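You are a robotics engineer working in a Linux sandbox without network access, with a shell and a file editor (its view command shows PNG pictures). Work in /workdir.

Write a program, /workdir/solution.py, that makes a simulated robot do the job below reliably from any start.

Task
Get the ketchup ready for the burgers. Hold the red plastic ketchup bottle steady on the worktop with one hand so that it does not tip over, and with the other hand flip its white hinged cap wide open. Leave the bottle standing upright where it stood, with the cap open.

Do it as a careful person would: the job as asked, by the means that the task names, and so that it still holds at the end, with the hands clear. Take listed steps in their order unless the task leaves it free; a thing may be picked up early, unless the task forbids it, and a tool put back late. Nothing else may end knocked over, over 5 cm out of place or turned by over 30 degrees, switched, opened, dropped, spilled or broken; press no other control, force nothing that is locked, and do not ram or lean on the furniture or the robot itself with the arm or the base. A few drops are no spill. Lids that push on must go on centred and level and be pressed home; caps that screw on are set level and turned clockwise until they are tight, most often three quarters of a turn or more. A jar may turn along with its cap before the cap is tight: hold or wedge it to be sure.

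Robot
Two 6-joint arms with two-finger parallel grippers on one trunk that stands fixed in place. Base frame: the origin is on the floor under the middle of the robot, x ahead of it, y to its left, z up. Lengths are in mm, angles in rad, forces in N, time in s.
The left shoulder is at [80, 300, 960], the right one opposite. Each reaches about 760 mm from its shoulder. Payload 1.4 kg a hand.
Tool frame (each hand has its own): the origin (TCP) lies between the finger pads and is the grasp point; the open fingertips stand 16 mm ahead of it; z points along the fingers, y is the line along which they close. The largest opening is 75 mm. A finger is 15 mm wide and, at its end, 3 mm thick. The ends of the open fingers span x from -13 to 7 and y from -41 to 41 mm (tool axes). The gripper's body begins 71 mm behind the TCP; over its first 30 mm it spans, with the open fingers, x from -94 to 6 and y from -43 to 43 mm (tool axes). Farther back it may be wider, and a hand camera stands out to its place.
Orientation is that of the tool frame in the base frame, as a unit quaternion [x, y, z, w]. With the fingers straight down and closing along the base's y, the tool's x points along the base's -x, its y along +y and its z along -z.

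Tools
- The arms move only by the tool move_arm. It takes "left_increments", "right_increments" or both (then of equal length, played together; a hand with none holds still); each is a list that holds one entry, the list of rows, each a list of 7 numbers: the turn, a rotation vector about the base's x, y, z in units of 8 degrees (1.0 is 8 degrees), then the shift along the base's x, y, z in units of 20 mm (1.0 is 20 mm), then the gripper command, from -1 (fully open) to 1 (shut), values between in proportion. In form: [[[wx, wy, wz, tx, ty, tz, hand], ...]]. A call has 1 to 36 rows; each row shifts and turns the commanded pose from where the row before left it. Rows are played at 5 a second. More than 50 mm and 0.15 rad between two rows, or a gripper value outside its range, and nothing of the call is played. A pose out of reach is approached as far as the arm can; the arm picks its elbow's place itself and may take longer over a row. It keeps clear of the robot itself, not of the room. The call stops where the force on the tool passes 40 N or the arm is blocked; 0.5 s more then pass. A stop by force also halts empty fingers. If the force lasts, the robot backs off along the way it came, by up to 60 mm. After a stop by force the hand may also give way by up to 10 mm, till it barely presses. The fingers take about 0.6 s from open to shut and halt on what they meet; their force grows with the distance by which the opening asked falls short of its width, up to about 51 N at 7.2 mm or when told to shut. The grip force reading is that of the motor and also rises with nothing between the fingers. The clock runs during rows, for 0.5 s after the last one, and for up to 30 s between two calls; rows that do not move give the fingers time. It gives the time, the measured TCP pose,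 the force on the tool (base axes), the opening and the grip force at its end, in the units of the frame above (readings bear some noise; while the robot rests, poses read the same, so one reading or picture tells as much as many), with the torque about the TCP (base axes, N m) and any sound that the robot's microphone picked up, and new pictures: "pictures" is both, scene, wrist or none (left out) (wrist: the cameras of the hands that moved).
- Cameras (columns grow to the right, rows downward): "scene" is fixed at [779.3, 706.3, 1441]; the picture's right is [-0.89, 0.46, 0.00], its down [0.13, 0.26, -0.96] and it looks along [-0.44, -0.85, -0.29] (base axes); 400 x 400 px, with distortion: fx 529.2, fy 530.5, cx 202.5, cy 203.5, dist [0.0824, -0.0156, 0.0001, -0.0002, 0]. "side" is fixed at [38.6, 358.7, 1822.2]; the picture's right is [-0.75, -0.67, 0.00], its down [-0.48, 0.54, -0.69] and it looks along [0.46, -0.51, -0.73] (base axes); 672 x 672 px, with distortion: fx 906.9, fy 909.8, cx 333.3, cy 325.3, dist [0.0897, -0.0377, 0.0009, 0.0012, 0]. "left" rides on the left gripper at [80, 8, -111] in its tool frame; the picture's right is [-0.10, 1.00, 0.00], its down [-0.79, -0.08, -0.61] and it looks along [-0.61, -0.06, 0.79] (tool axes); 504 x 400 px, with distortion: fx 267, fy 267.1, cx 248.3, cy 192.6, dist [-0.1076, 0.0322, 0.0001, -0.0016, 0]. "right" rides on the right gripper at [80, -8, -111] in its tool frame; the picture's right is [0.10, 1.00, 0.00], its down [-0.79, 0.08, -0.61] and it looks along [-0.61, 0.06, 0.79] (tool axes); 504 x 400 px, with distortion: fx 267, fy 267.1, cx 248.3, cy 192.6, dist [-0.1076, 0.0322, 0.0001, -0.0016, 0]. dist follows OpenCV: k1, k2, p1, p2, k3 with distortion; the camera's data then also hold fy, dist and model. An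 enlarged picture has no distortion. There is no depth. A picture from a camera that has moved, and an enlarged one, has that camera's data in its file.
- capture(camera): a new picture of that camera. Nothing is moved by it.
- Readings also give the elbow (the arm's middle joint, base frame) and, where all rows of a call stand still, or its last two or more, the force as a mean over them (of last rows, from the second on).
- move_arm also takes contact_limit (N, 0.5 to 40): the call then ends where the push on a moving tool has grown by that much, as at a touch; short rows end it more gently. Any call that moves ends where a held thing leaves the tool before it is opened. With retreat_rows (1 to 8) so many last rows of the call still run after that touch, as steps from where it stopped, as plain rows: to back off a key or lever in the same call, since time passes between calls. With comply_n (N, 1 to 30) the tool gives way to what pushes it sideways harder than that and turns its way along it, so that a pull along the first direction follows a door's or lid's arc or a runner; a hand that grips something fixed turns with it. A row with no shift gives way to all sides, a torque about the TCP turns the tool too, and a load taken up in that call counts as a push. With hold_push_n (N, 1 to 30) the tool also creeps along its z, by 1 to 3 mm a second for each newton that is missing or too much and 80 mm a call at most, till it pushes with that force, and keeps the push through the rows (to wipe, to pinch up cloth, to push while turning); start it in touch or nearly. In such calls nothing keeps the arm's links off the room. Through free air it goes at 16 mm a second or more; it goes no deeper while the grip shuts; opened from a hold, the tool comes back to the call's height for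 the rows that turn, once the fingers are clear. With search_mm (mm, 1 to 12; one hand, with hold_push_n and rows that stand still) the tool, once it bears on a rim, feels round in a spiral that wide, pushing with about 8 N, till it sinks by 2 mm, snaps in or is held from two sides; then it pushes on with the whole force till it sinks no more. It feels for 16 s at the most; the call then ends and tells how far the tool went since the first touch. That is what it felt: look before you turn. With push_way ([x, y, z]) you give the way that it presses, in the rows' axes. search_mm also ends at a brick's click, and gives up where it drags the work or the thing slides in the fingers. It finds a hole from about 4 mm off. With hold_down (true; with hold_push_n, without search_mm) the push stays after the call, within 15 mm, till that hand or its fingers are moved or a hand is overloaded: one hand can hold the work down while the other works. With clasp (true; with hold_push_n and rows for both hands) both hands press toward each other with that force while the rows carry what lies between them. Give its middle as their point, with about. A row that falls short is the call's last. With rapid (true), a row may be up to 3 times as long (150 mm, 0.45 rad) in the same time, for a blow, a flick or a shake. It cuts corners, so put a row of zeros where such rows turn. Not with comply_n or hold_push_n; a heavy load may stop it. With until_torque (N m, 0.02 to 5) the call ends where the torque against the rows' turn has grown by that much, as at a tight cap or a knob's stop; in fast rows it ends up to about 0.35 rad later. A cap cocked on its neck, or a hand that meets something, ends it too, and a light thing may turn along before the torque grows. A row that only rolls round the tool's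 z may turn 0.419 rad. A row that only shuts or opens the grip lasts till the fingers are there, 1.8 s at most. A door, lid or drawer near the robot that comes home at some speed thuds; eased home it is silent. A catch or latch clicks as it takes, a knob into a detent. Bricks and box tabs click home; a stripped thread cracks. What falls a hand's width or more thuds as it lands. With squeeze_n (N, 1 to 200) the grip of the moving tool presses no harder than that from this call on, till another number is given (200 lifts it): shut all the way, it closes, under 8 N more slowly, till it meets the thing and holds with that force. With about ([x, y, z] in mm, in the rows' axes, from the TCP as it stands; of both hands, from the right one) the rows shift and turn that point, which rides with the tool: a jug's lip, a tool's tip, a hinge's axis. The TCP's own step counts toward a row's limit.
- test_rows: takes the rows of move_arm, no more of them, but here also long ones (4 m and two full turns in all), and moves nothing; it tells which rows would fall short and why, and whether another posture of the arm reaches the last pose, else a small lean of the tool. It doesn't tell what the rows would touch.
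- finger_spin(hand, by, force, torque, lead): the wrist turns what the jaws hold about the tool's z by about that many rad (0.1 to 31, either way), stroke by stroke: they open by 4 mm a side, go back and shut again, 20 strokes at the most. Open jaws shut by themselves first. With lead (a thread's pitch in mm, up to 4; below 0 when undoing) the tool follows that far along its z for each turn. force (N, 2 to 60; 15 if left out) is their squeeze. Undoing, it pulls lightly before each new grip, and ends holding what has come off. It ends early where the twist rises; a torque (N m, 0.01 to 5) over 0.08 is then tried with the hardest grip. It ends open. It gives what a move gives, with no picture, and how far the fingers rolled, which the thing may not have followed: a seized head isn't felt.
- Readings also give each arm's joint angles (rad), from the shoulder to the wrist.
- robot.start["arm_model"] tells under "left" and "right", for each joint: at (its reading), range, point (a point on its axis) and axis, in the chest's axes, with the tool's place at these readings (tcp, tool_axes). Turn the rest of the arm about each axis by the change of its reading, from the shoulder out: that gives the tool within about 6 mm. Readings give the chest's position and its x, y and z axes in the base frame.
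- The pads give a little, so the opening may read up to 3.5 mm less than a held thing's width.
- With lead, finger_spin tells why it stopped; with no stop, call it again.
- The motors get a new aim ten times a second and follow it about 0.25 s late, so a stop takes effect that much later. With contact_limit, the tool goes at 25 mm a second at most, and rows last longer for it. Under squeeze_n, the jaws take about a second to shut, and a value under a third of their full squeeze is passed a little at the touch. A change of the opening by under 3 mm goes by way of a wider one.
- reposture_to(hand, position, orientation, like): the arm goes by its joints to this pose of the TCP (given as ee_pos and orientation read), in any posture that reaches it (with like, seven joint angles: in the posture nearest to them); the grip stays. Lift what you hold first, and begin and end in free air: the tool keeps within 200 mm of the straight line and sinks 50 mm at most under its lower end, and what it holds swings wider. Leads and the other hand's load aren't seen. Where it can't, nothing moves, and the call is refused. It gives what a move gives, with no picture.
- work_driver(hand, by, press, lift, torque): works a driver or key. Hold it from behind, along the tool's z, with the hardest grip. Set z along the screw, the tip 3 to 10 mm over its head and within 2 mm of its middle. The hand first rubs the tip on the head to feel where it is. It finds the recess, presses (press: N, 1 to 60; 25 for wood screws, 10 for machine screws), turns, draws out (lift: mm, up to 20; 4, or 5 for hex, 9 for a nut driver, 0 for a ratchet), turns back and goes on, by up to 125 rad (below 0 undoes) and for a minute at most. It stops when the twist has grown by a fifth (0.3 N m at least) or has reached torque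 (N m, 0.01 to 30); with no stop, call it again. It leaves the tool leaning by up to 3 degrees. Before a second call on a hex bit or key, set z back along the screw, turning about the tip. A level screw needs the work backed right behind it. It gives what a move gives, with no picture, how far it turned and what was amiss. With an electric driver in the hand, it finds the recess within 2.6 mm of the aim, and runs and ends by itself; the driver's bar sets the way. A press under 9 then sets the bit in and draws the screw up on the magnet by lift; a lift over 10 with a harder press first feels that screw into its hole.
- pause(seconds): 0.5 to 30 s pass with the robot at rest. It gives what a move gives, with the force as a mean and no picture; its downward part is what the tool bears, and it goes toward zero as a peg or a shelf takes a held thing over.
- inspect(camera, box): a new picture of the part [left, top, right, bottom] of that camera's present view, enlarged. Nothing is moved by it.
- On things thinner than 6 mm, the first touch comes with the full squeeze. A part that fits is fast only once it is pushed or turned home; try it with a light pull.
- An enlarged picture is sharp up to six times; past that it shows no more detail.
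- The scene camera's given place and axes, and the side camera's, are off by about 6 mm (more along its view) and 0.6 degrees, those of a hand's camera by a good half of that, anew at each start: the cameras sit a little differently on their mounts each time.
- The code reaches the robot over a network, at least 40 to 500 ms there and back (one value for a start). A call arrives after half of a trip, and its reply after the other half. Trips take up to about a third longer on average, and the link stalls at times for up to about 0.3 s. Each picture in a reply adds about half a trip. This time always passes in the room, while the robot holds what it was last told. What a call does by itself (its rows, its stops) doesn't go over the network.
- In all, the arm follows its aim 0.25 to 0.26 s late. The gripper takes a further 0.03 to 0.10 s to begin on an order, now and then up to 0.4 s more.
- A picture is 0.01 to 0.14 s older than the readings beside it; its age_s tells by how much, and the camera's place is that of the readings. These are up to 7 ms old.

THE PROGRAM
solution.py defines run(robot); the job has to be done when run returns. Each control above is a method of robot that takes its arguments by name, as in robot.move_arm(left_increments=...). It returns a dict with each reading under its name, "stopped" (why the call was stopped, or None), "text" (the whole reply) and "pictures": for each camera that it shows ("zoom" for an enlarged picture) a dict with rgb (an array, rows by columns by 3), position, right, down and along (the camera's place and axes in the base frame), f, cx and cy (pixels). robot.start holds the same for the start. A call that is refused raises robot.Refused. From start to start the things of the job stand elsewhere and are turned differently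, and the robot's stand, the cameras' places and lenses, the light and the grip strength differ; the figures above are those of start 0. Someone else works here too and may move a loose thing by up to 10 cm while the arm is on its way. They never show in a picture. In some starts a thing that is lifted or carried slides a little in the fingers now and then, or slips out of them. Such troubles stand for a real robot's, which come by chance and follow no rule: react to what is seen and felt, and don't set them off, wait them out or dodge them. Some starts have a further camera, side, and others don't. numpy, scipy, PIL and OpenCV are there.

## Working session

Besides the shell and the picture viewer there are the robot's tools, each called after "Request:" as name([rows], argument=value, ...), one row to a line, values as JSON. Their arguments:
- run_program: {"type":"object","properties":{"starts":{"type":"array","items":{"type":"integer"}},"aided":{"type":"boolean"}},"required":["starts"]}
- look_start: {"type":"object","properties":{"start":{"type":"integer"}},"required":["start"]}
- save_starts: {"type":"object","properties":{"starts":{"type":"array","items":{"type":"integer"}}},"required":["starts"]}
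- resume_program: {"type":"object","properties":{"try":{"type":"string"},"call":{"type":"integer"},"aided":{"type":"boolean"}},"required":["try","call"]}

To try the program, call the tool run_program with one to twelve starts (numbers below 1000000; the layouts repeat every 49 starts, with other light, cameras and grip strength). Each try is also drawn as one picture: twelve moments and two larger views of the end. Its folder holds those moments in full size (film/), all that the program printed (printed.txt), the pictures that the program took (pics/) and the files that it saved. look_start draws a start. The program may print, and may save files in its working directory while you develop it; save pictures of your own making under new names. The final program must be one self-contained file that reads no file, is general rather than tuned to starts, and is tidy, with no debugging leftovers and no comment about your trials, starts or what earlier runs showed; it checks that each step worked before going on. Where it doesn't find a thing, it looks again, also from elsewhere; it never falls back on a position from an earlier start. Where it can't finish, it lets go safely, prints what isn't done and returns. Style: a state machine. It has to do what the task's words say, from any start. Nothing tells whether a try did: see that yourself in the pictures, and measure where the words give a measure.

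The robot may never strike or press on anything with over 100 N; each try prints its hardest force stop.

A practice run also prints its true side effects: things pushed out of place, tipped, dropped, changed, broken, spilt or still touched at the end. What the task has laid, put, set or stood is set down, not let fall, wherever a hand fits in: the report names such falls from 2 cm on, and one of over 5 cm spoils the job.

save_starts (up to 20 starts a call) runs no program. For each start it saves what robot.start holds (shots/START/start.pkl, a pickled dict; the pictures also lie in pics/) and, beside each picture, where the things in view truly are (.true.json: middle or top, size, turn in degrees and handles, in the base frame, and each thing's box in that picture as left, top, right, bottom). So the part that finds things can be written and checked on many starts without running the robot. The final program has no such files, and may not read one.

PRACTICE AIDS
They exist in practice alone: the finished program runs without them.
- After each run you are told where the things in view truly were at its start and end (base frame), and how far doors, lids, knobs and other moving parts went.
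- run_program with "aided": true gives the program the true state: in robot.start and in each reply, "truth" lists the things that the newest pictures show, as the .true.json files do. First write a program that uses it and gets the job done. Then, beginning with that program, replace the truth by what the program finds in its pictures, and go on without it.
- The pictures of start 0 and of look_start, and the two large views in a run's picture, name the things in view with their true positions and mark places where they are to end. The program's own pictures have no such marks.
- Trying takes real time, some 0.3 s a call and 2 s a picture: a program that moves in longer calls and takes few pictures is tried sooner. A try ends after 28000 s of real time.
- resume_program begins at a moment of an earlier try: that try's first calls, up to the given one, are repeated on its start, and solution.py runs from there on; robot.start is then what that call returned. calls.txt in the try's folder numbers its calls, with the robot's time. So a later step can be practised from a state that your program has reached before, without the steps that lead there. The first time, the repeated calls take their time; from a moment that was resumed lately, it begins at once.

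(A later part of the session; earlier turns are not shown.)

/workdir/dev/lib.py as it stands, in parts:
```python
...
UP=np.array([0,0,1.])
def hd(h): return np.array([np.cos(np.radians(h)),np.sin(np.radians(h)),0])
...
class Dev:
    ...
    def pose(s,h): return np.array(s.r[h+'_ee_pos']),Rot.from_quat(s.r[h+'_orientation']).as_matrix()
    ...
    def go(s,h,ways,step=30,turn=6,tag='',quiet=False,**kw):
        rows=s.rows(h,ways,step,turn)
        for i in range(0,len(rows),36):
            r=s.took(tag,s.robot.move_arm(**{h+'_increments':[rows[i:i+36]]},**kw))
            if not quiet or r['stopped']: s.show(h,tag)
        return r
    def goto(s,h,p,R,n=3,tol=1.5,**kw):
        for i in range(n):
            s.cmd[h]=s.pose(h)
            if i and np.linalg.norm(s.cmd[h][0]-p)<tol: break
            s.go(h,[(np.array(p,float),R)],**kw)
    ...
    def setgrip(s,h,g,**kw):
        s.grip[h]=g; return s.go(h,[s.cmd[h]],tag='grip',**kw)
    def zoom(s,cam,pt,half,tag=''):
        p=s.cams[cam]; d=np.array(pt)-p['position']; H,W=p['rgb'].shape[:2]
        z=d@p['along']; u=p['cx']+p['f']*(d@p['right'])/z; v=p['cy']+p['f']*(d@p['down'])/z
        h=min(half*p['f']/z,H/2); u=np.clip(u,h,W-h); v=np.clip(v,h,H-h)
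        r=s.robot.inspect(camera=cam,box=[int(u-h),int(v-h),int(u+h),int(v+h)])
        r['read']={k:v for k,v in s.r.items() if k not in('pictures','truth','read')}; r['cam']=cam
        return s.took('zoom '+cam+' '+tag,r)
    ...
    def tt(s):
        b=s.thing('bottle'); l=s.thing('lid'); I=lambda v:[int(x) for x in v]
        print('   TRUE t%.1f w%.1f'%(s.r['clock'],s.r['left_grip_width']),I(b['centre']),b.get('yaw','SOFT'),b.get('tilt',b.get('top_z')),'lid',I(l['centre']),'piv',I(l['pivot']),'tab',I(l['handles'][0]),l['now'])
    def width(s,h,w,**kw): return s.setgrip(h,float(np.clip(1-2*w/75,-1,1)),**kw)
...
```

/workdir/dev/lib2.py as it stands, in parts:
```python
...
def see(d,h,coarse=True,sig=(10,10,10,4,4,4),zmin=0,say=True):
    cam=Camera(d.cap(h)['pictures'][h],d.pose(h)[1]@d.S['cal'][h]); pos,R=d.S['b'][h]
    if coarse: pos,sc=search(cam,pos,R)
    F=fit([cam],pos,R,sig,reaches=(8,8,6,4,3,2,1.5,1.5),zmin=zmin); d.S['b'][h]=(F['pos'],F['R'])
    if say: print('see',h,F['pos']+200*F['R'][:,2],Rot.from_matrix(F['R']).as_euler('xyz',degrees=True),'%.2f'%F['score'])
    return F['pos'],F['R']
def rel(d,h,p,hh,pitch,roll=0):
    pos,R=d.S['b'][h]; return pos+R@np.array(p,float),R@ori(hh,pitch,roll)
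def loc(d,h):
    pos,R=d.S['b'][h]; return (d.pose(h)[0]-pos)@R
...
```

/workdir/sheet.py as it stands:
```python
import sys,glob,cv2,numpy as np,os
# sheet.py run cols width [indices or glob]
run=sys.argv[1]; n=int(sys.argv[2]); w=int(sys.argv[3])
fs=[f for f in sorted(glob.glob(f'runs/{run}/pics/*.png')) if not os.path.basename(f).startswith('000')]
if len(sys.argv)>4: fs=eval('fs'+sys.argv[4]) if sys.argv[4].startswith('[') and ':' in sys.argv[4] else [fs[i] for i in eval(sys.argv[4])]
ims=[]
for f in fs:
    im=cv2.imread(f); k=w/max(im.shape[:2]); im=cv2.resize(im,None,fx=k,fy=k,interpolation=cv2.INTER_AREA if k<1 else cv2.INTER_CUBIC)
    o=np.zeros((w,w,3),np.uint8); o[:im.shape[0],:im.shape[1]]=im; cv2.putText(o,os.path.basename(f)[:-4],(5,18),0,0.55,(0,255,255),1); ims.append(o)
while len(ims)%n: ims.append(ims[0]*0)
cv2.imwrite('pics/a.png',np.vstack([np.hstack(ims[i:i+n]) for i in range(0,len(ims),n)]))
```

Request:
resume_program(try="016_start26", call=18, aided=true)

```text
start 26: the program ran to its end; ended at 41 s after 25 calls; force stops 0; side effects: ketchup is still touched; picture: runs/017_start26/film.png
truly, at the start (base frame, mm): tomato ketchup bottle middle [561.0, 55.0, 1008.0], turned -53.0 degrees; tomato ketchup bottle flip lid middle [561.0, 55.0, 1110.0], turned to -0.0 degrees (shut 0.0, open 150.0); kitchen roll middle [478.0, -417.0, 1025.0], turned -60.0 degrees; dish brush middle [450.0, -625.0, 930.0], turned -78.0 degrees; bun top middle [731.0, 282.0, 931.0]; serving platter middle [732.0, 225.0, 920.0], turned -90.0 degrees; tongs middle [668.0, 566.0, 925.0], turned 92.0 degrees; bun top middle [731.0, 169.0, 931.0]
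truly, at the end (base frame, mm): tomato ketchup bottle middle [559.0, 52.0, 1009.0]; tomato ketchup bottle flip lid middle [557.0, 49.0, 1109.0], turned to -0.0 degrees (shut 0.0, open 150.0); bun top middle [731.0, 169.0, 931.0]; serving platter middle [732.0, 225.0, 920.0], turned -90.0 degrees; bun top middle [731.0, 282.0, 931.0]; mayonnaise tub middle [878.0, -197.0, 946.0], turned -90.0 degrees
truly, parts that move: tomato ketchup bottle flip lid turns from 0 (shut) to 150 (open) degrees: -0 at the start, -0 to -0 on the way, -0 at the end
see left [ 546.8   51.9 1129. ] [  1.1  -2.2 -52.9] 0.54
[-6.9  1.4 95.5]
see right [ 564.5   50.7 1106.9] [  0.3   2.4 -53.6] 0.57
[ -0.2 -44.1 185.3]
see right [ 564.4   50.7 1107. ] [  0.2   2.5 -53.5] 0.57
[ -0.4 -44.  183.9]
grip l t30.9 [ 546.5   51.9 1018.6] err [ 0.4 -4.6 -4.9] [0.3 0.6 0.4] F [-3.1, 1.6, -0.5] w 44.3 20.8  
   TRUE t30.9 w44.3 [559, 53, 1009] SOFT 1124.0 lid [557, 51, 1109] piv [573, 63, 1106] tab [540, 38, 1105] -0.0
see right [ 562.5   47.4 1105.2] [  1.1   2.2 -53.6] 0.49
[ -2.2 -40.7 186.6]
 r t32.5 [ 532.8   27.2 1094.6] err [-1.5  0.   4.1] [ 0.2 -0.5 -0. ] F [-5.7, -2.5, -0.8] w 0.0 45.2  
   TRUE t32.5 w43.9 [559, 52, 1009] SOFT 1131.0 lid [557, 49, 1109] piv [573, 62, 1106] tab [539, 37, 1105] -0.0
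 r t34.3 [ 532.1   31.6 1115. ] err [-3.   4.2 14.5] [ 1.5 -2.   1.4] F [-4.0, -0.7, -1.0] w 0.0 45.0  
   TRUE t34.3 w43.8 [560, 53, 1009] SOFT 1123.0 lid [559, 51, 1109] piv [575, 63, 1106] tab [541, 38, 1106] -0.0
 r t36.2 [ 532.9   32.5 1116.3] err [-3.9  4.4  5.8] [ 0.7 -0.8  1.3] F [-3.6, -2.4, -2.0] w 0.0 45.2  
   TRUE t36.2 w43.2 [560, 54, 1009] SOFT 1123.0 lid [559, 52, 1110] piv [576, 65, 1106] tab [542, 40, 1106] -0.0
 r t38.1 [ 537.2   32.  1128.5] err [-2.9  1.9  7.9] [ 0.8 -1.   0.9] F [-4.6, -2.7, -2.2] w 0.0 45.1  
   TRUE t38.1 w43.2 [560, 53, 1009] SOFT 1123.0 lid [558, 52, 1110] piv [575, 64, 1106] tab [541, 39, 1106] -0.0
 r t40.5 [ 548.8   38.  1138.3] err [-1.9  0.6  7.5] [ 0.8 -0.9  0.6] F [-5.8, -2.5, -1.7] w 0.0 45.0  
   TRUE t40.5 w43.2 [559, 52, 1009] SOFT 1124.0 lid [557, 49, 1109] piv [573, 61, 1106] tab [540, 36, 1105] -0.0
```

```bash
cd /workdir; r=$(ls runs | tail -1); tail -2 runs/$r/calls.txt; python3 sheet.py $r 4 380 '[-8:]'
```

```text
42 40.5 s move_arm
43 40.6 s inspect
```

View /workdir/pics/a.png

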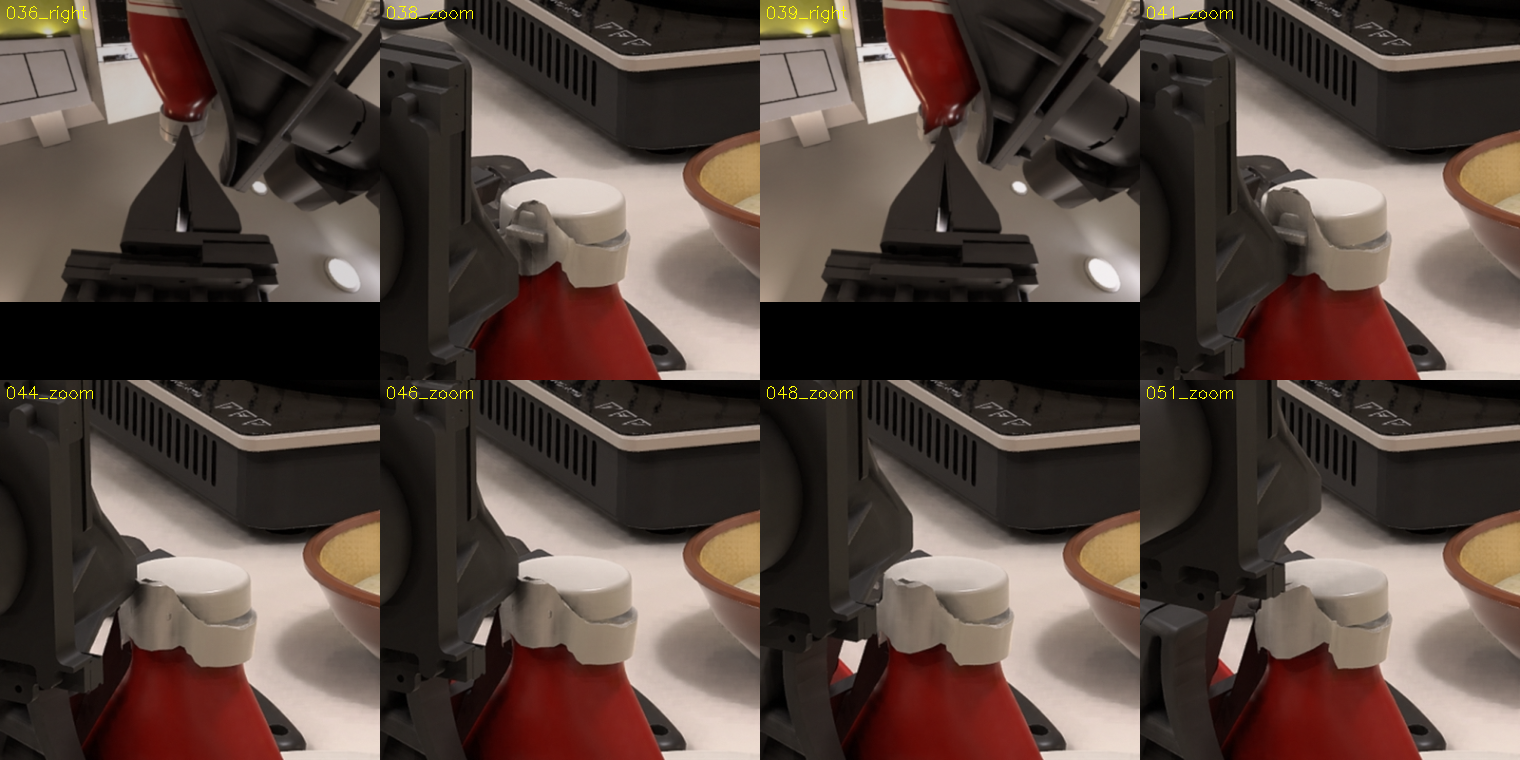

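```bash
cd /workdir && ls && ls dev && cat mk.sh && cat dev/lib.py && cat dev/lib2.py
```

```text
dev
kin0.py
mk.sh
mont.py
pics
runs
shape.py
sheet.py
shots
solution.py
start0
summ.py
tips.py
e1.py
e2.py
e2b.py
e3.py
e4.py
e5.py
e6.py
e7.py
e8.py
e9.py
f1.py
f2.py
lib.py
lib2.py
vis.py
#!/bin/bash
# mk.sh exp [run with state]
( if [ -n "$2" ]; then python3 -c "print('STATE=',open('runs/$2/state.pkl','rb').read())"; else echo STATE=None; fi; cat dev/vis.py dev/lib.py dev/lib2.py dev/$1.py ) > solution.py
import numpy as np, pickle, cv2
from scipy.spatial.transform import Rotation as Rot
np.set_printoptions(suppress=True,precision=1,linewidth=200)
UP=np.array([0,0,1.])
def hd(h): return np.array([np.cos(np.radians(h)),np.sin(np.radians(h)),0])
def ori(h,p,r=0):
    return Rot.from_euler('ZYZ',[h,90+p,r],degrees=True).as_matrix()
def hpr(R):
    e=Rot.from_matrix(R).as_euler('ZYZ',degrees=True); return np.array([e[0],e[1]-90,e[2]])
class Dev:
    def __init__(s,robot):
        s.robot=robot; s.r=robot.start if 'left_ee_pos' in robot.start else robot.pause(seconds=0.5); s.log=[('start',robot.start)]
        s.cmd={h:s.pose(h) for h in ('left','right')}
        s.grip={h:-1. for h in ('left','right')}
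        s.cams=dict(robot.start.get('pictures',{})); s.truth=robot.start.get('truth')
    def pose(s,h): return np.array(s.r[h+'_ee_pos']),Rot.from_quat(s.r[h+'_orientation']).as_matrix()
    def took(s,tag,r):
        s.log.append((tag,r))
        if 'left_ee_pos' in r or 'right_ee_pos' in r: s.r={**s.r,**r}
        if r.get('truth'): s.truth=r['truth']
        for k,v in r.get('pictures',{}).items(): s.cams[k]=v
        return r
    def rows(s,h,ways,step=30,turn=6):
        p,R=s.cmd[h]; rows=[]
        for p1,R1 in ways:
            w=Rot.from_matrix(R1@R.T).as_rotvec(degrees=True); d=np.array(p1)-p
            n=max(1,int(np.ceil(max(np.linalg.norm(d)/step,np.linalg.norm(w)/turn))))
            rows+=[[*(w/n/8),*(d/n/20),s.grip[h]]]*n
            p,R=np.array(p1,float),R1
        s.cmd[h]=(p,R)
        return [[float(x) for x in r] for r in rows]
    def go(s,h,ways,step=30,turn=6,tag='',quiet=False,**kw):
        rows=s.rows(h,ways,step,turn)
        for i in range(0,len(rows),36):
            r=s.took(tag,s.robot.move_arm(**{h+'_increments':[rows[i:i+36]]},**kw))
            if not quiet or r['stopped']: s.show(h,tag)
        return r
    def goto(s,h,p,R,n=3,tol=1.5,**kw):
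        for i in range(n):
            s.cmd[h]=s.pose(h)
            if i and np.linalg.norm(s.cmd[h][0]-p)<tol: break
            s.go(h,[(np.array(p,float),R)],**kw)
    def show(s,h,tag):
        p,R=s.pose(h); r=s.r
        print(tag,h[0],'t%.1f'%r['clock'],p,'err',p-s.cmd[h][0],Rot.from_matrix(R@s.cmd[h][1].T).as_rotvec(degrees=True),'F',r[h+'_contact_force'],'w',r[h+'_grip_width'],r[h+'_grasp_force'],r['stopped'] or '',[l for l in r['text'].split('\n') if 'sound' in l or 'heard' in l] or '')
    def setgrip(s,h,g,**kw):
        s.grip[h]=g; return s.go(h,[s.cmd[h]],tag='grip',**kw)
    def zoom(s,cam,pt,half,tag=''):
        p=s.cams[cam]; d=np.array(pt)-p['position']; H,W=p['rgb'].shape[:2]
        z=d@p['along']; u=p['cx']+p['f']*(d@p['right'])/z; v=p['cy']+p['f']*(d@p['down'])/z
        h=min(half*p['f']/z,H/2); u=np.clip(u,h,W-h); v=np.clip(v,h,H-h)
        r=s.robot.inspect(camera=cam,box=[int(u-h),int(v-h),int(u+h),int(v+h)])
        r['read']={k:v for k,v in s.r.items() if k not in('pictures','truth','read')}; r['cam']=cam
        return s.took('zoom '+cam+' '+tag,r)
    def cap(s,cam,tag=''): return s.took('cap '+cam+' '+tag,s.robot.capture(camera=cam))
    def thing(s,n): return [x for x in s.truth if x['name'].endswith(n)][0]
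    def tt(s):
        b=s.thing('bottle'); l=s.thing('lid'); I=lambda v:[int(x) for x in v]
        print('   TRUE t%.1f w%.1f'%(s.r['clock'],s.r['left_grip_width']),I(b['centre']),b.get('yaw','SOFT'),b.get('tilt',b.get('top_z')),'lid',I(l['centre']),'piv',I(l['pivot']),'tab',I(l['handles'][0]),l['now'])
    def width(s,h,w,**kw): return s.setgrip(h,float(np.clip(1-2*w/75,-1,1)),**kw)
    def save(s): pickle.dump(s.log,open('out.pkl','wb'))
def run(robot):
    d=Dev(robot)
    try: exp(d)
    finally: d.save()
def calib(pic,p,R,w):
    cam=Camera(pic); A=np.zeros((3,3)); b=np.zeros(3)
    for sg in (-1,1):
        X=p+R@[6.1,sg*(w/2+1.95),16]; u,v=cam.project(X).astype(int)
        crop=cv2.resize(cam.rgb[v-22:v+25,u-22:u+22],None,fx=8,fy=8,interpolation=cv2.INTER_CUBIC); g=cv2.GaussianBlur(crop.mean(2),(0,0),3)
        th=(np.percentile(g,4)+np.median(g[:160]))/2; n,lab=cv2.connectedComponents((g<th).astype(np.uint8)); l=np.bincount(lab[-1],minlength=2)[1:].argmax()+1
        ys,xs=np.nonzero(lab==l); top=ys.min(); x=xs[ys<top+16].mean()
        r=cam.ray([u-22+(x+.5)/8-.5,v-22+top/8-.5]); M=np.eye(3)-np.outer(r,r); A+=M; b+=M@(X-cam.pos)
    return np.linalg.solve(A,b)@R
def see(d,h,coarse=True,sig=(10,10,10,4,4,4),zmin=0,say=True):
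    cam=Camera(d.cap(h)['pictures'][h],d.pose(h)[1]@d.S['cal'][h]); pos,R=d.S['b'][h]
    if coarse: pos,sc=search(cam,pos,R)
    F=fit([cam],pos,R,sig,reaches=(8,8,6,4,3,2,1.5,1.5),zmin=zmin); d.S['b'][h]=(F['pos'],F['R'])
    if say: print('see',h,F['pos']+200*F['R'][:,2],Rot.from_matrix(F['R']).as_euler('xyz',degrees=True),'%.2f'%F['score'])
    return F['pos'],F['R']
def rel(d,h,p,hh,pitch,roll=0):
    pos,R=d.S['b'][h]; return pos+R@np.array(p,float),R@ori(hh,pitch,roll)
def loc(d,h):
    pos,R=d.S['b'][h]; return (d.pose(h)[0]-pos)@R
def run(robot):
    d=Dev(robot); d.S=pickle.loads(STATE) if STATE else {}
    if 'grip' in d.S: d.grip=d.S['grip']; d.cams=d.S['cams']
    for k in ('scene','side'):
        if k in d.cams and 'rgb' not in d.cams[k]: d.cams[k]['rgb']=np.zeros(d.cams[k]['shape'],np.uint8)
    try: exp(d)
    finally:
        d.save(); d.S['grip']=d.grip; d.S['cams']={k:{**{a:b for a,b in d.cams[k].items() if a!='rgb'},'shape':d.cams[k]['rgb'].shape} for k in ('scene','side')}
        pickle.dump(d.S,open('state.pkl','wb'))
```

```bash
cd /workdir && cat dev/vis.py && cat dev/f1.py && cat dev/f2.py && cat sheet.py
```

```text
import numpy as np, cv2
from scipy.spatial.transform import Rotation as Rot
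from scipy.ndimage import map_coordinates, gaussian_filter1d
from scipy.interpolate import PchipInterpolator

PROFILE = np.array([
 [0,36,23,2.6],[5,40.3,24.9,2.65],[20,40.6,25.7,2.65],[40,40.8,26.2,2.65],[60,38.7,25.6,2.65],[75,37.5,25.1,2.65],[90,39.4,25.6,2.65],[110,40.8,25.9,2.65],[128,40,25.3,2.65],
 [140,35.3,22.3,2.65],[152,29,19.8,2.5],[165,22.2,19.8,2.2],[175,17.6,17.8,2.0],[182,16.8,16.8,2]],float)
LABELS = np.array([[-1,25.5,112,38.9],[1,30,98.9,36.1]])
CAP=np.array([20.,181.])

class Camera:
    def __init__(s,p,shift=0):
        s.rgb=p['rgb']; s.pos=np.array(p['position'],float)+shift
        s.axes=np.array([p['right'],p['down'],p['along']],float)
        s.f=np.array([p['f'],p.get('fy',p['f'])]); s.c=np.array([p['cx'],p['cy']])
        s.dist=np.array(p.get('dist',np.zeros(5)),float)
        im=cv2.GaussianBlur(s.rgb.astype(np.float32),(0,0),0.8)
        s.red=im[...,0]-1.25*im[...,1]
        s.ratio=(im[...,0]-im[...,1])/(im.sum(2)+20)
        s.grey=im.mean(2)
    def project(s,X):
        q=(np.asarray(X)-s.pos)@s.axes.T
        xy=q[...,:2]/np.maximum(q[...,2:],1); x,y=xy[...,0],xy[...,1]
        k1,k2,p1,p2,k3=s.dist; r2=np.minimum(x*x+y*y,2.5); k=1+r2*(k1+r2*(k2+r2*k3))
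        return np.stack([x*k+2*p1*x*y+p2*(r2+2*x*x),y*k+p1*(r2+2*y*y)+2*p2*x*y],-1)*s.f+s.c
    def ray(s,uv):
        K=np.array([[s.f[0],0,s.c[0]],[0,s.f[1],s.c[1]],[0,0,1]])
        xy=cv2.undistortPoints(np.array(uv,float).reshape(-1,1,2),K,s.dist).reshape(-1,2)
        d=np.c_[xy,np.ones(len(xy))]@s.axes
        return (d/np.linalg.norm(d,axis=1)[:,None]).reshape(np.shape(uv)[:-1]+(3,))
    def inside(s,uv,m=2):
        h,w=s.red.shape
        return (uv[...,0]>m)&(uv[...,0]<w-1-m)&(uv[...,1]>m)&(uv[...,1]<h-1-m)
def sample(im,uv): return map_coordinates(im,[uv[...,1],uv[...,0]],order=1,mode='nearest')

class Shape:
    def __init__(s,prof=None,labels=None,cap=None):
        s.prof=PROFILE if prof is None else prof; s.labels=LABELS if labels is None else labels; s.cap=CAP if cap is None else cap
        s.ip=PchipInterpolator(s.prof[:,0],s.prof[:,1:])
    def point(s,z,t):
        a,b,n=np.moveaxis(s.ip(z),-1,0)
        r=(np.abs(np.cos(t)/a)**n+np.abs(np.sin(t)/b)**n)**(-1/n)
        return np.stack([r*np.cos(t),r*np.sin(t),z+0*r],-1)
    def normal(s,z,t):
        p=s.point(z,t); n=np.cross(s.point(z,t+1e-3)-p,s.point(z+.05,t)-p)
        return p,n/np.linalg.norm(n,axis=-1,keepdims=True)
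    def label_angle(s,z,k):
        a,b,n=np.moveaxis(s.ip(z),-1,0); u=k/41
        return np.arctan2(a*u,b*(1-u**n)**(1/n))
    def edges(s,eye):
        """points, direction out of the red, visibility"""
        P=[];N=[];V=[]
        z=np.arange(3,181,2.)[:,None]; t0=np.arctan2(eye[1],eye[0]); ts=np.linspace(0,np.pi,61)[None]
        for sg in (1,-1):
            p,n=s.normal(z,t0+sg*ts); g=((eye-p)*n).sum(-1)
            i=np.clip(np.argmax(g<0,1),1,None); k=np.arange(len(z)); g0,g1=g[k,i-1],g[k,i]
            ok=(g0>0)&(g1<0); t=t0+sg*(i-1+np.clip(g0/(g0-g1+1e-9),0,1))*np.pi/60
            p,n=s.normal(z[:,0],t)
            for side,lo,hi,k in s.labels:
                ok&=~((p[:,2]>lo-2)&(p[:,2]<hi+2)&(np.abs(np.arctan2(p[:,0],side*p[:,1]))<s.label_angle(p[:,2],k)+0.25))
            P.append(p);N.append(n);V.append(ok)
        for side,lo,hi,k in s.labels:
            zz=np.linspace(lo+3,hi-3,24); u=np.linspace(-.95,.95,24); mid=side*np.pi/2
            for z_,t_,dz,dt in ((zz,mid+s.label_angle(zz,k),0,-1),(zz,mid-s.label_angle(zz,k),0,1),(lo+0*u,mid+u*s.label_angle(lo,k),1,0),(hi+0*u,mid+u*s.label_angle(hi,k),-1,0)):
                p,n=s.normal(z_,t_); v=eye-p; v/=np.linalg.norm(v,axis=1)[:,None]
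                o=np.cross(np.gradient(p,axis=0),v); o*=np.sign((o*(s.point(z_+dz*.1,t_+dt*.002)-p)).sum(1))[:,None]
                P.append(p);N.append(o);V.append((v*n).sum(1)>0.25)
        t=t0+np.linspace(-1.3,1.3,24); p,n=s.normal(2+0*t,t); o=np.cross(np.gradient(p,axis=0),eye-p); o*=-np.sign(o[:,2:])
        P.append(p);N.append(o);V.append(((eye-p)*n)[:,:2].sum(1)>0.3*np.linalg.norm(eye[:2]))
        P,N,V=np.vstack(P),np.vstack(N),np.concatenate(V)
        r,zc=s.cap
        if eye[2]>zc:
            hit=P+(eye-P)*((zc-P[:,2])/(eye[2]-P[:,2]))[:,None]
            V&=np.linalg.norm(hit[:,:2],axis=1)>r+1.5
        else: r=s.prof[-1,1]
        t=t0+np.linspace(-.85,.85,30); p=np.stack([r*np.cos(t),r*np.sin(t),zc+0*t],1)
        o=np.cross(np.gradient(p,axis=0),eye-p); o*=np.sign(o[:,2:])
        N=np.vstack([N,o])
        return np.vstack([P,p]),N/np.linalg.norm(N,axis=1)[:,None],np.r_[V,np.ones(len(p),bool)]
SHAPE=Shape()

def match(cam,X,N,reach):
    """search red edges along normals; returns uv, n2, ok, px per mm"""
    uv=cam.project(X); k=cam.f[0]/np.maximum((X-cam.pos)@cam.axes[2],1)
    tan=cam.project(X+0.2*np.cross(N,(X-cam.pos)/np.linalg.norm(X-cam.pos,axis=1)[:,None]))-uv
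    n=np.c_[tan[:,1],-tan[:,0]]; n/=np.linalg.norm(n,axis=1)[:,None]+1e-12
    n*=np.sign((n*(cam.project(X+0.2*N)-uv)).sum(1))[:,None]
    L=int(reach*np.median(k)+2); d=np.arange(-L-4,L+4.01,0.5)
    pts=uv[:,None]+n[:,None]*d[None,:,None]
    red=sample(cam.red,pts); ra=sample(cam.ratio,pts)
    g=(red[:,6:-10]-red[:,10:-6]); dd=d[8:-8]
    deep=sample(cam.ratio,pts[:,8:-8]-(n*3*k[:,None])[:,None])
    good=(np.maximum(deep,ra[:,2:-14])>0.22)&(ra[:,2:-14]>0.14)&(ra[:,14:-2]<np.minimum(0.6*ra[:,2:-14],0.25))&cam.inside(pts[:,8:-8],3)
    i=np.argmax(np.where(good,g,-1)*(1-0.4*np.abs(dd)/L),1); j=np.arange(len(X))
    ok=good[j,i]&(i>0)&(i<len(dd)-1)&(g[j,i]>5); i=np.clip(i,1,len(dd)-2)
    a,b,c=g[j,i-1],g[j,i],g[j,i+1]
    off=dd[i]+0.5*np.clip((a-c)/(2*np.minimum(a-2*b+c,-1e-6)),-1,1)
    return uv+n*off[:,None],n,ok,k,off/k

def search(cam,pos,R,span=40,depth=(-20,-10,0,10,20),step=3,zmin=0,shape=None):
    P,N,V=(shape or SHAPE).edges((cam.pos-pos)@R); V=V&(P[:,2]>=zmin); X=(P@R.T+pos)[V][::3]; N=(N@R.T)[V][::3]
    mask=cv2.GaussianBlur((cam.ratio>0.24).astype(np.float32),(0,0),1.5)
    a=X.mean(0)-cam.pos; a/=np.linalg.norm(a); u=np.cross(a,[0,0,1]); u/=np.linalg.norm(u); v=np.cross(u,a)
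    g=np.arange(-span,span+.1,step); offs=np.array(np.meshgrid(g,g,depth)).reshape(3,-1).T@np.array([u,v,a])
    def look(Y):
        uv=cam.project((Y[None]+offs[:,None]).astype(np.float32)); ok=cam.inside(uv); uv=(uv+.5).astype(int)*ok[...,None]
        return mask[uv[...,1],uv[...,0]],ok
    mi,oi=look(X-3*N); mo,oo=look(X+3*N)
    sc=((mi-mo)*(oi&oo)).sum(1); i=np.argmax(sc)
    return pos+offs[i],sc[i]/len(X)
def fit(cams,pos,R,sig,reaches=(20,12,8,4,2.5,1.5,1.5),pivot=100.,zmin=0,shape=None,dbg=None):
    """pos: foot centre; sig: 6 prior sigmas (mm, deg) about the point at height pivot"""
    shape=shape or SHAPE; pos=np.array(pos,float); tot=np.zeros(6); sig=np.array(sig,float)*[1,1,1,np.pi/180,np.pi/180,np.pi/180]
    for reach in reaches:
        J=[];r=[];nvis=0; c=pos+pivot*R[:,2]; D=[]
        for cam in cams:
            P,N,V=shape.edges((cam.pos-pos)@R); X=P@R.T+pos
            V=V&cam.inside(cam.project(X))&(P[:,2]>=zmin); X=X[V]; N=N[V]@R.T; nvis+=V.sum()
            if len(X)<5: continue
            uv,n,ok,k,off=match(cam,X,N,reach); u0=cam.project(X); D.append((u0,uv,ok,V,n,k))
            G=np.stack([((cam.project(X+0.1*e)-u0)*n).sum(1)/k*10 for e in np.eye(3)],1)
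            J.append(np.c_[G,np.cross(X-c,G)][ok]); r.append(off[ok])
        if not r or sum(map(len,r))<10: return dict(pos=pos,R=R,score=0,n=0,rms=9,cov=np.eye(6)*1e4)
        J=np.vstack(J); r=np.concatenate(r); x=np.zeros(6)
        for it in range(6):
            w=1/(1+((r-J@x)/(reach*(0.6 if it<2 else 0.25)))**2)**2
            H=(J.T*w)@J+np.diag(1/sig**2)*max(1,reach)**2
            x=np.linalg.solve(H,(J.T*w)@r-tot/sig**2*max(1,reach)**2)
        tot+=x; R=Rot.from_rotvec(x[3:]).as_matrix()@R; pos=c+x[:3]-pivot*R[:,2]
    e=r-J@x; inl=np.abs(e)<0.8
    if dbg is not None: dbg.extend(D)
    return dict(pos=pos,R=R,score=inl.sum()/nvis,n=inl.sum(),rms=np.sqrt(np.mean(e[inl]**2)),cov=np.linalg.inv(H))
def Rz(a): return Rot.from_euler('z',a,degrees=True).as_matrix()
def draw(cam,D,k=1):
    im=cv2.resize(cam.rgb[:,:,::-1],None,fx=k,fy=k,interpolation=cv2.INTER_CUBIC); u0,uv,ok=D[:3]
    for a,b,o in zip(u0,uv,ok):
        cv2.circle(im,tuple(int(v) for v in (a+.5)*k),1,(0,255,0) if o else (255,255,0),-1)
    return im
def exp(d):
    b=d.thing('bottle'); c=np.array([*b['centre'][:2],0]); h=(b['yaw']+90)%180-90; hb=h-b['yaw']
    d.S['cal']={k:calib(d.cams[k],*d.pose(k),75) for k in ('left','right')}; print(d.S['cal'])
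    d.S['b']={k:(c+910*UP,Rz(b['yaw'])) for k in ('left','right')}; d.S['hb']=hb; d.S['c']=c
    for k in ('left','right'):
        p,R=d.cmd[k]; d.go(k,[([p[0]-10,p[1],1010],R)],quiet=True)
    d.goto('left',c+1030*UP-120*hd(h),ori(h,15),quiet=True,n=1)
    d.goto('right',c+1100*UP-100*hd(h+90),ori(h+90,15),quiet=True,n=1)
    see(d,'left'); see(d,'right')
    d.goto('right',*rel(d,'right',195*UP-55*hd(hb+90),hb+90,10),quiet=True); see(d,'right')
    d.goto('left',*rel(d,'left',92*UP-75*hd(hb),hb,15),quiet=True); see(d,'left',False)
    d.goto('left',*rel(d,'left',92*UP-8*hd(hb),hb,15),quiet=True,step=12,n=4,tol=1); see(d,'left',False)
    print(loc(d,'left'),loc(d,'right')); d.tt()
def exp(d):
    hb=d.S['hb']; c=d.S['c']+1115*UP
    d.goto('left',*rel(d,'left',95*UP-8*hd(hb),hb,15),quiet=True,n=2,tol=1); see(d,'left',False); print(loc(d,'left'))
    d.setgrip('right',1,quiet=True)
    for i in range(2):
        d.goto('right',*rel(d,'right',186*UP-44*hd(hb+90),hb+90,0),quiet=True,tol=1); see(d,'right',False); print(loc(d,'right'))
    d.setgrip('left',1,squeeze_n=25); d.zoom('scene',c,60); d.tt(); see(d,'right',False,zmin=110); print(loc(d,'right'))
    d.goto('right',*rel(d,'right',186*UP-35*hd(hb+90),hb+90,0),n=1,step=2);d.zoom('scene',c,60); d.tt()
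    for z,r in ((196,34),(206,32),(216,28),(226,15)):
        d.go('right',[rel(d,'right',z*UP-r*hd(hb+90),hb+90,0)],step=2);d.zoom('scene',c,60); d.tt()
import sys,glob,cv2,numpy as np,os
# sheet.py run cols width [indices or glob]
run=sys.argv[1]; n=int(sys.argv[2]); w=int(sys.argv[3])
fs=[f for f in sorted(glob.glob(f'runs/{run}/pics/*.png')) if not os.path.basename(f).startswith('000')]
if len(sys.argv)>4: fs=eval('fs'+sys.argv[4]) if sys.argv[4].startswith('[') and ':' in sys.argv[4] else [fs[i] for i in eval(sys.argv[4])]
ims=[]
for f in fs:
    im=cv2.imread(f); k=w/max(im.shape[:2]); im=cv2.resize(im,None,fx=k,fy=k,interpolation=cv2.INTER_AREA if k<1 else cv2.INTER_CUBIC)
    o=np.zeros((w,w,3),np.uint8); o[:im.shape[0],:im.shape[1]]=im; cv2.putText(o,os.path.basename(f)[:-4],(5,18),0,0.55,(0,255,255),1); ims.append(o)
while len(ims)%n: ims.append(ims[0]*0)
cv2.imwrite('pics/a.png',np.vstack([np.hstack(ims[i:i+n]) for i in range(0,len(ims),n)]))
```

```bash
cd /workdir && ls runs && cat runs/017*/printed.txt && python3 sheet.py 017_start26 4 450 '[-8:]' && cat start0/pics/*.true.json 2>/dev/null | head -50; cat shots/26/pics/*scene*.true.json | head -120
```

```text
004_start0
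004_start3
004_start9
005_start0
006_start0
007_start0
008_start0
009_start0
010_start0
011_start0
012_start0
013_start0
014_start21
014_start26
015_start11
015_start14
015_start19
015_start24
015_start31
015_start4
015_start44
015_start9
016_start0
016_start26
017_start26
see left [ 546.8   51.9 1129. ] [  1.1  -2.2 -52.9] 0.54
[-6.9  1.4 95.5]
see right [ 564.5   50.7 1106.9] [  0.3   2.4 -53.6] 0.57
[ -0.2 -44.1 185.3]
see right [ 564.4   50.7 1107. ] [  0.2   2.5 -53.5] 0.57
[ -0.4 -44.  183.9]
grip l t30.9 [ 546.5   51.9 1018.6] err [ 0.4 -4.6 -4.9] [0.3 0.6 0.4] F [-3.1, 1.6, -0.5] w 44.3 20.8  
   TRUE t30.9 w44.3 [559, 53, 1009] SOFT 1124.0 lid [557, 51, 1109] piv [573, 63, 1106] tab [540, 38, 1105] -0.0
see right [ 562.5   47.4 1105.2] [  1.1   2.2 -53.6] 0.49
[ -2.2 -40.7 186.6]
 r t32.5 [ 532.8   27.2 1094.6] err [-1.5  0.   4.1] [ 0.2 -0.5 -0. ] F [-5.7, -2.5, -0.8] w 0.0 45.2  
   TRUE t32.5 w43.9 [559, 52, 1009] SOFT 1131.0 lid [557, 49, 1109] piv [573, 62, 1106] tab [539, 37, 1105] -0.0
 r t34.3 [ 532.1   31.6 1115. ] err [-3.   4.2 14.5] [ 1.5 -2.   1.4] F [-4.0, -0.7, -1.0] w 0.0 45.0  
   TRUE t34.3 w43.8 [560, 53, 1009] SOFT 1123.0 lid [559, 51, 1109] piv [575, 63, 1106] tab [541, 38, 1106] -0.0
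 r t36.2 [ 532.9   32.5 1116.3] err [-3.9  4.4  5.8] [ 0.7 -0.8  1.3] F [-3.6, -2.4, -2.0] w 0.0 45.2  
   TRUE t36.2 w43.2 [560, 54, 1009] SOFT 1123.0 lid [559, 52, 1110] piv [576, 65, 1106] tab [542, 40, 1106] -0.0
 r t38.1 [ 537.2   32.  1128.5] err [-2.9  1.9  7.9] [ 0.8 -1.   0.9] F [-4.6, -2.7, -2.2] w 0.0 45.1  
   TRUE t38.1 w43.2 [560, 53, 1009] SOFT 1123.0 lid [558, 52, 1110] piv [575, 64, 1106] tab [541, 39, 1106] -0.0
 r t40.5 [ 548.8   38.  1138.3] err [-1.9  0.6  7.5] [ 0.8 -0.9  0.6] F [-5.8, -2.5, -1.7] w 0.0 45.0  
   TRUE t40.5 w43.2 [559, 52, 1009] SOFT 1124.0 lid [557, 49, 1109] piv [573, 61, 1106] tab [540, 36, 1105] -0.0
{"time_s": 0.0, "things": [{"name": "tomato ketchup bottle", "centre": [561.0, 55.0, 1008.0], "size": [82.0, 52.0, 195.0], "yaw": -53.0, "tilt": 0, "foot_top_z": [910.0, 1105.0], "box": [226, 177, 258, 250]}, {"name": "tomato ketchup bottle flip lid", "centre": [561.0, 55.0, 1110.0], "handles": [[543.0, 42.0, 1107.0]], "moves": "turns", "axis": [-0.6, 0.8, 0.0], "pivot": [577.0, 67.0, 1107.0], "now": -0.0, "shut_open": [0.0, 150.0], "box": [235, 170, 251, 178]}, {"name": "kitchen roll", "centre": [478.0, -417.0, 1025.0], "size": [112.0, 112.0, 230.0], "yaw": -60.0, "tilt": 0, "foot_top_z": [910.0, 1140.0], "box": [268, 228, 346, 386]}, {"name": "dish brush", "centre": [450.0, -625.0, 930.0], "size": [250.0, 50.0, 39.0], "yaw": -78.0, "tilt": 0, "foot_top_z": [910.0, 949.0], "handles": [[436.0, -562.0, 923.0]], "box": [293, 398, 315, 407]}, {"name": "bun top", "centre": [731.0, 282.0, 931.0], "corners": [[771.0, 245.0, 927.0], [773.0, 318.0, 931.0], [689.0, 316.0, 929.0], [690.0, 244.0, 927.0]], "top_z": 948.0, "box": [256, 197, 283, 216]}, {"name": "serving platter", "centre": [732.0, 225.0, 920.0], "size": [300.0, 187.0, 20.0], "yaw":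 -90.0, "tilt": 0, "foot_top_z": [910.0, 930.0], "box": [255, 195, 312, 231]}, {"name": "tongs", "centre": [668.0, 566.0, 925.0], "size": [269.0, 45.0, 30.0], "yaw": 92.0, "tilt": 0, "foot_top_z": [910.0, 940.0], "handles": [[684.0, 534.0, 925.0]], "box": [196, 170, 233, 195]}, {"name": "bun top", "centre": [731.0, 169.0, 931.0], "corners": [[777.0, 138.0, 927.0], [775.0, 204.0, 933.0], [682.0, 199.0, 927.0], [694.0, 127.0, 929.0]], "top_z": 948.0, "box": [262, 208, 301, 229]}]}
```

View /workdir/pics/a.png

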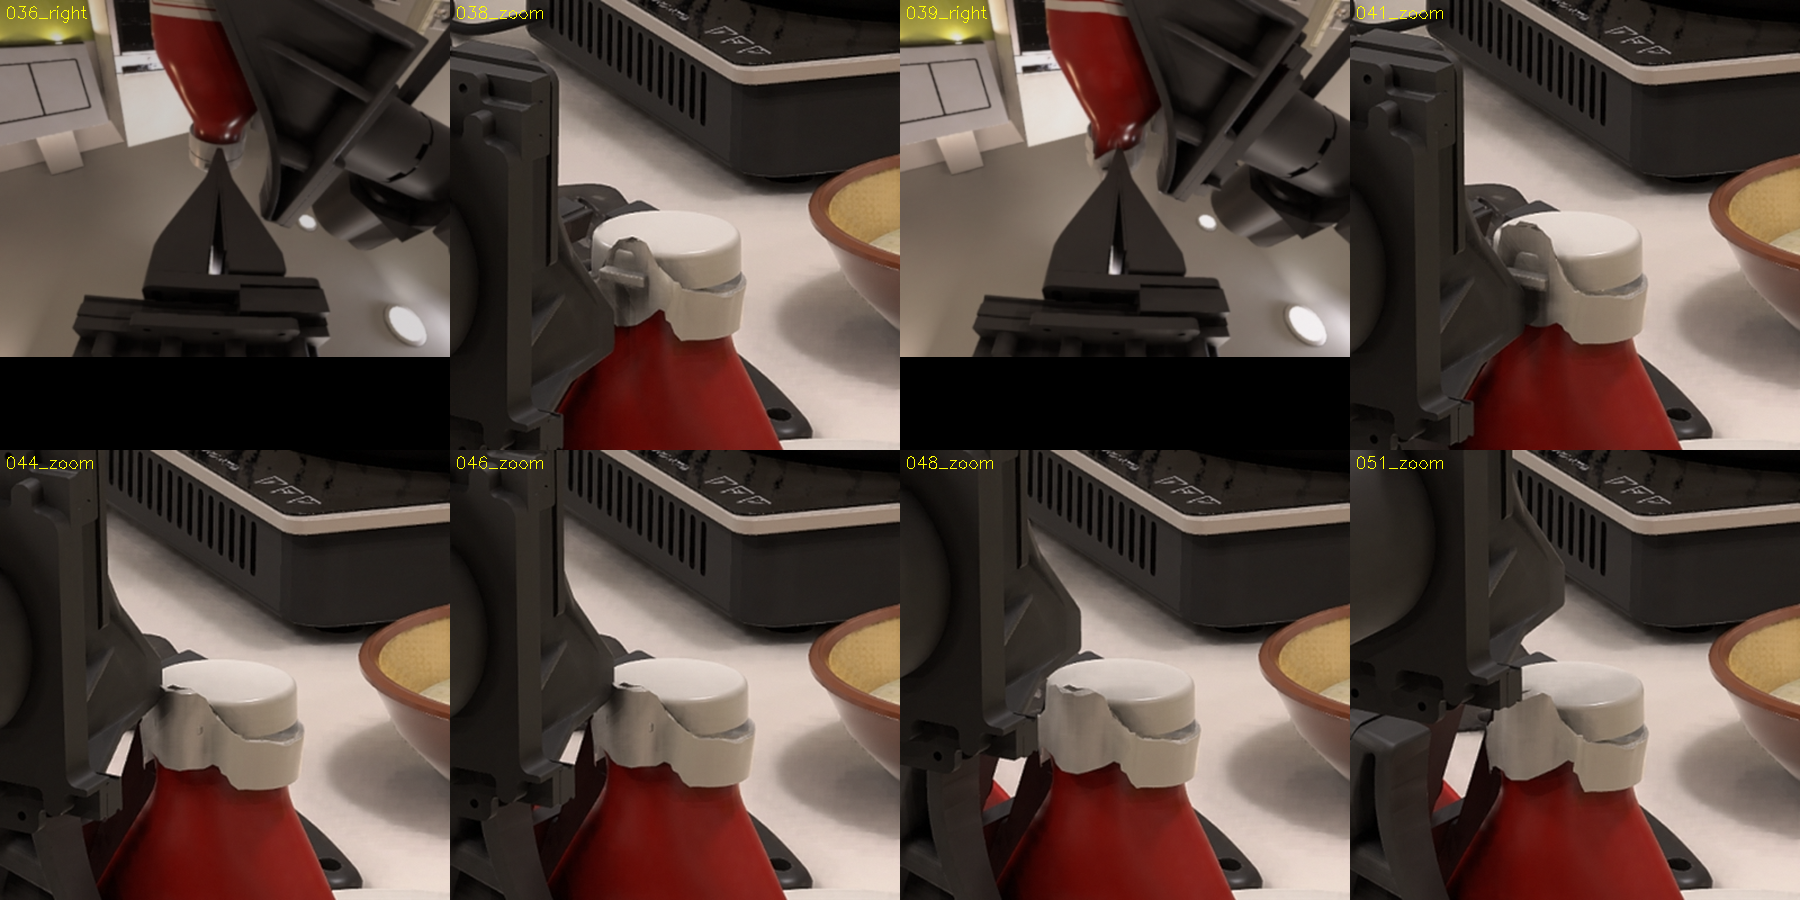

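```bash
cd /workdir && cat > dev/f3.py <<'E'
def arc(a,p0):
    piv=np.array([0,20,197.]); return piv+Rot.from_euler('x',-a,degrees=True).apply(np.array(p0,float)-piv)
def exp(d):
    hb=d.S['hb']; c=d.S['c']+1115*UP; H=hb+90
    d.goto('left',*rel(d,'left',95*UP-8*hd(hb),hb,15),quiet=True,n=2,tol=1); see(d,'left',False); print(loc(d,'left'))
    d.width('right',60,quiet=True)
    d.goto('right',*rel(d,'right',205*UP-50*hd(H),H,3),quiet=True,tol=1); see(d,'right',False); print(loc(d,'right'))
    for i in range(2):
        d.goto('right',*rel(d,'right',204*UP+0*hd(H),H,3),quiet=True,tol=.7,step=10); see(d,'right',False); print(loc(d,'right'))
    d.zoom('scene',c,60); d.tt()
    d.setgrip('right',1,squeeze_n=20); d.zoom('scene',c,60); d.tt(); see(d,'right',False,zmin=110); print(loc(d,'right'))
    p0=loc(d,'right'); off=d.cmd['right'][0]-d.pose('right')[0]
    for a in (20,45,75,105,135):
        p,R=rel(d,'right',arc(a,p0),H,3)
        d.go('right',[(p+off,d.cmd['right'][1])],step=3);d.zoom('scene',c,60); d.tt(); print(loc(d,'right'))
E
./mk.sh f3 016_start26
```

```text
(no output)
```

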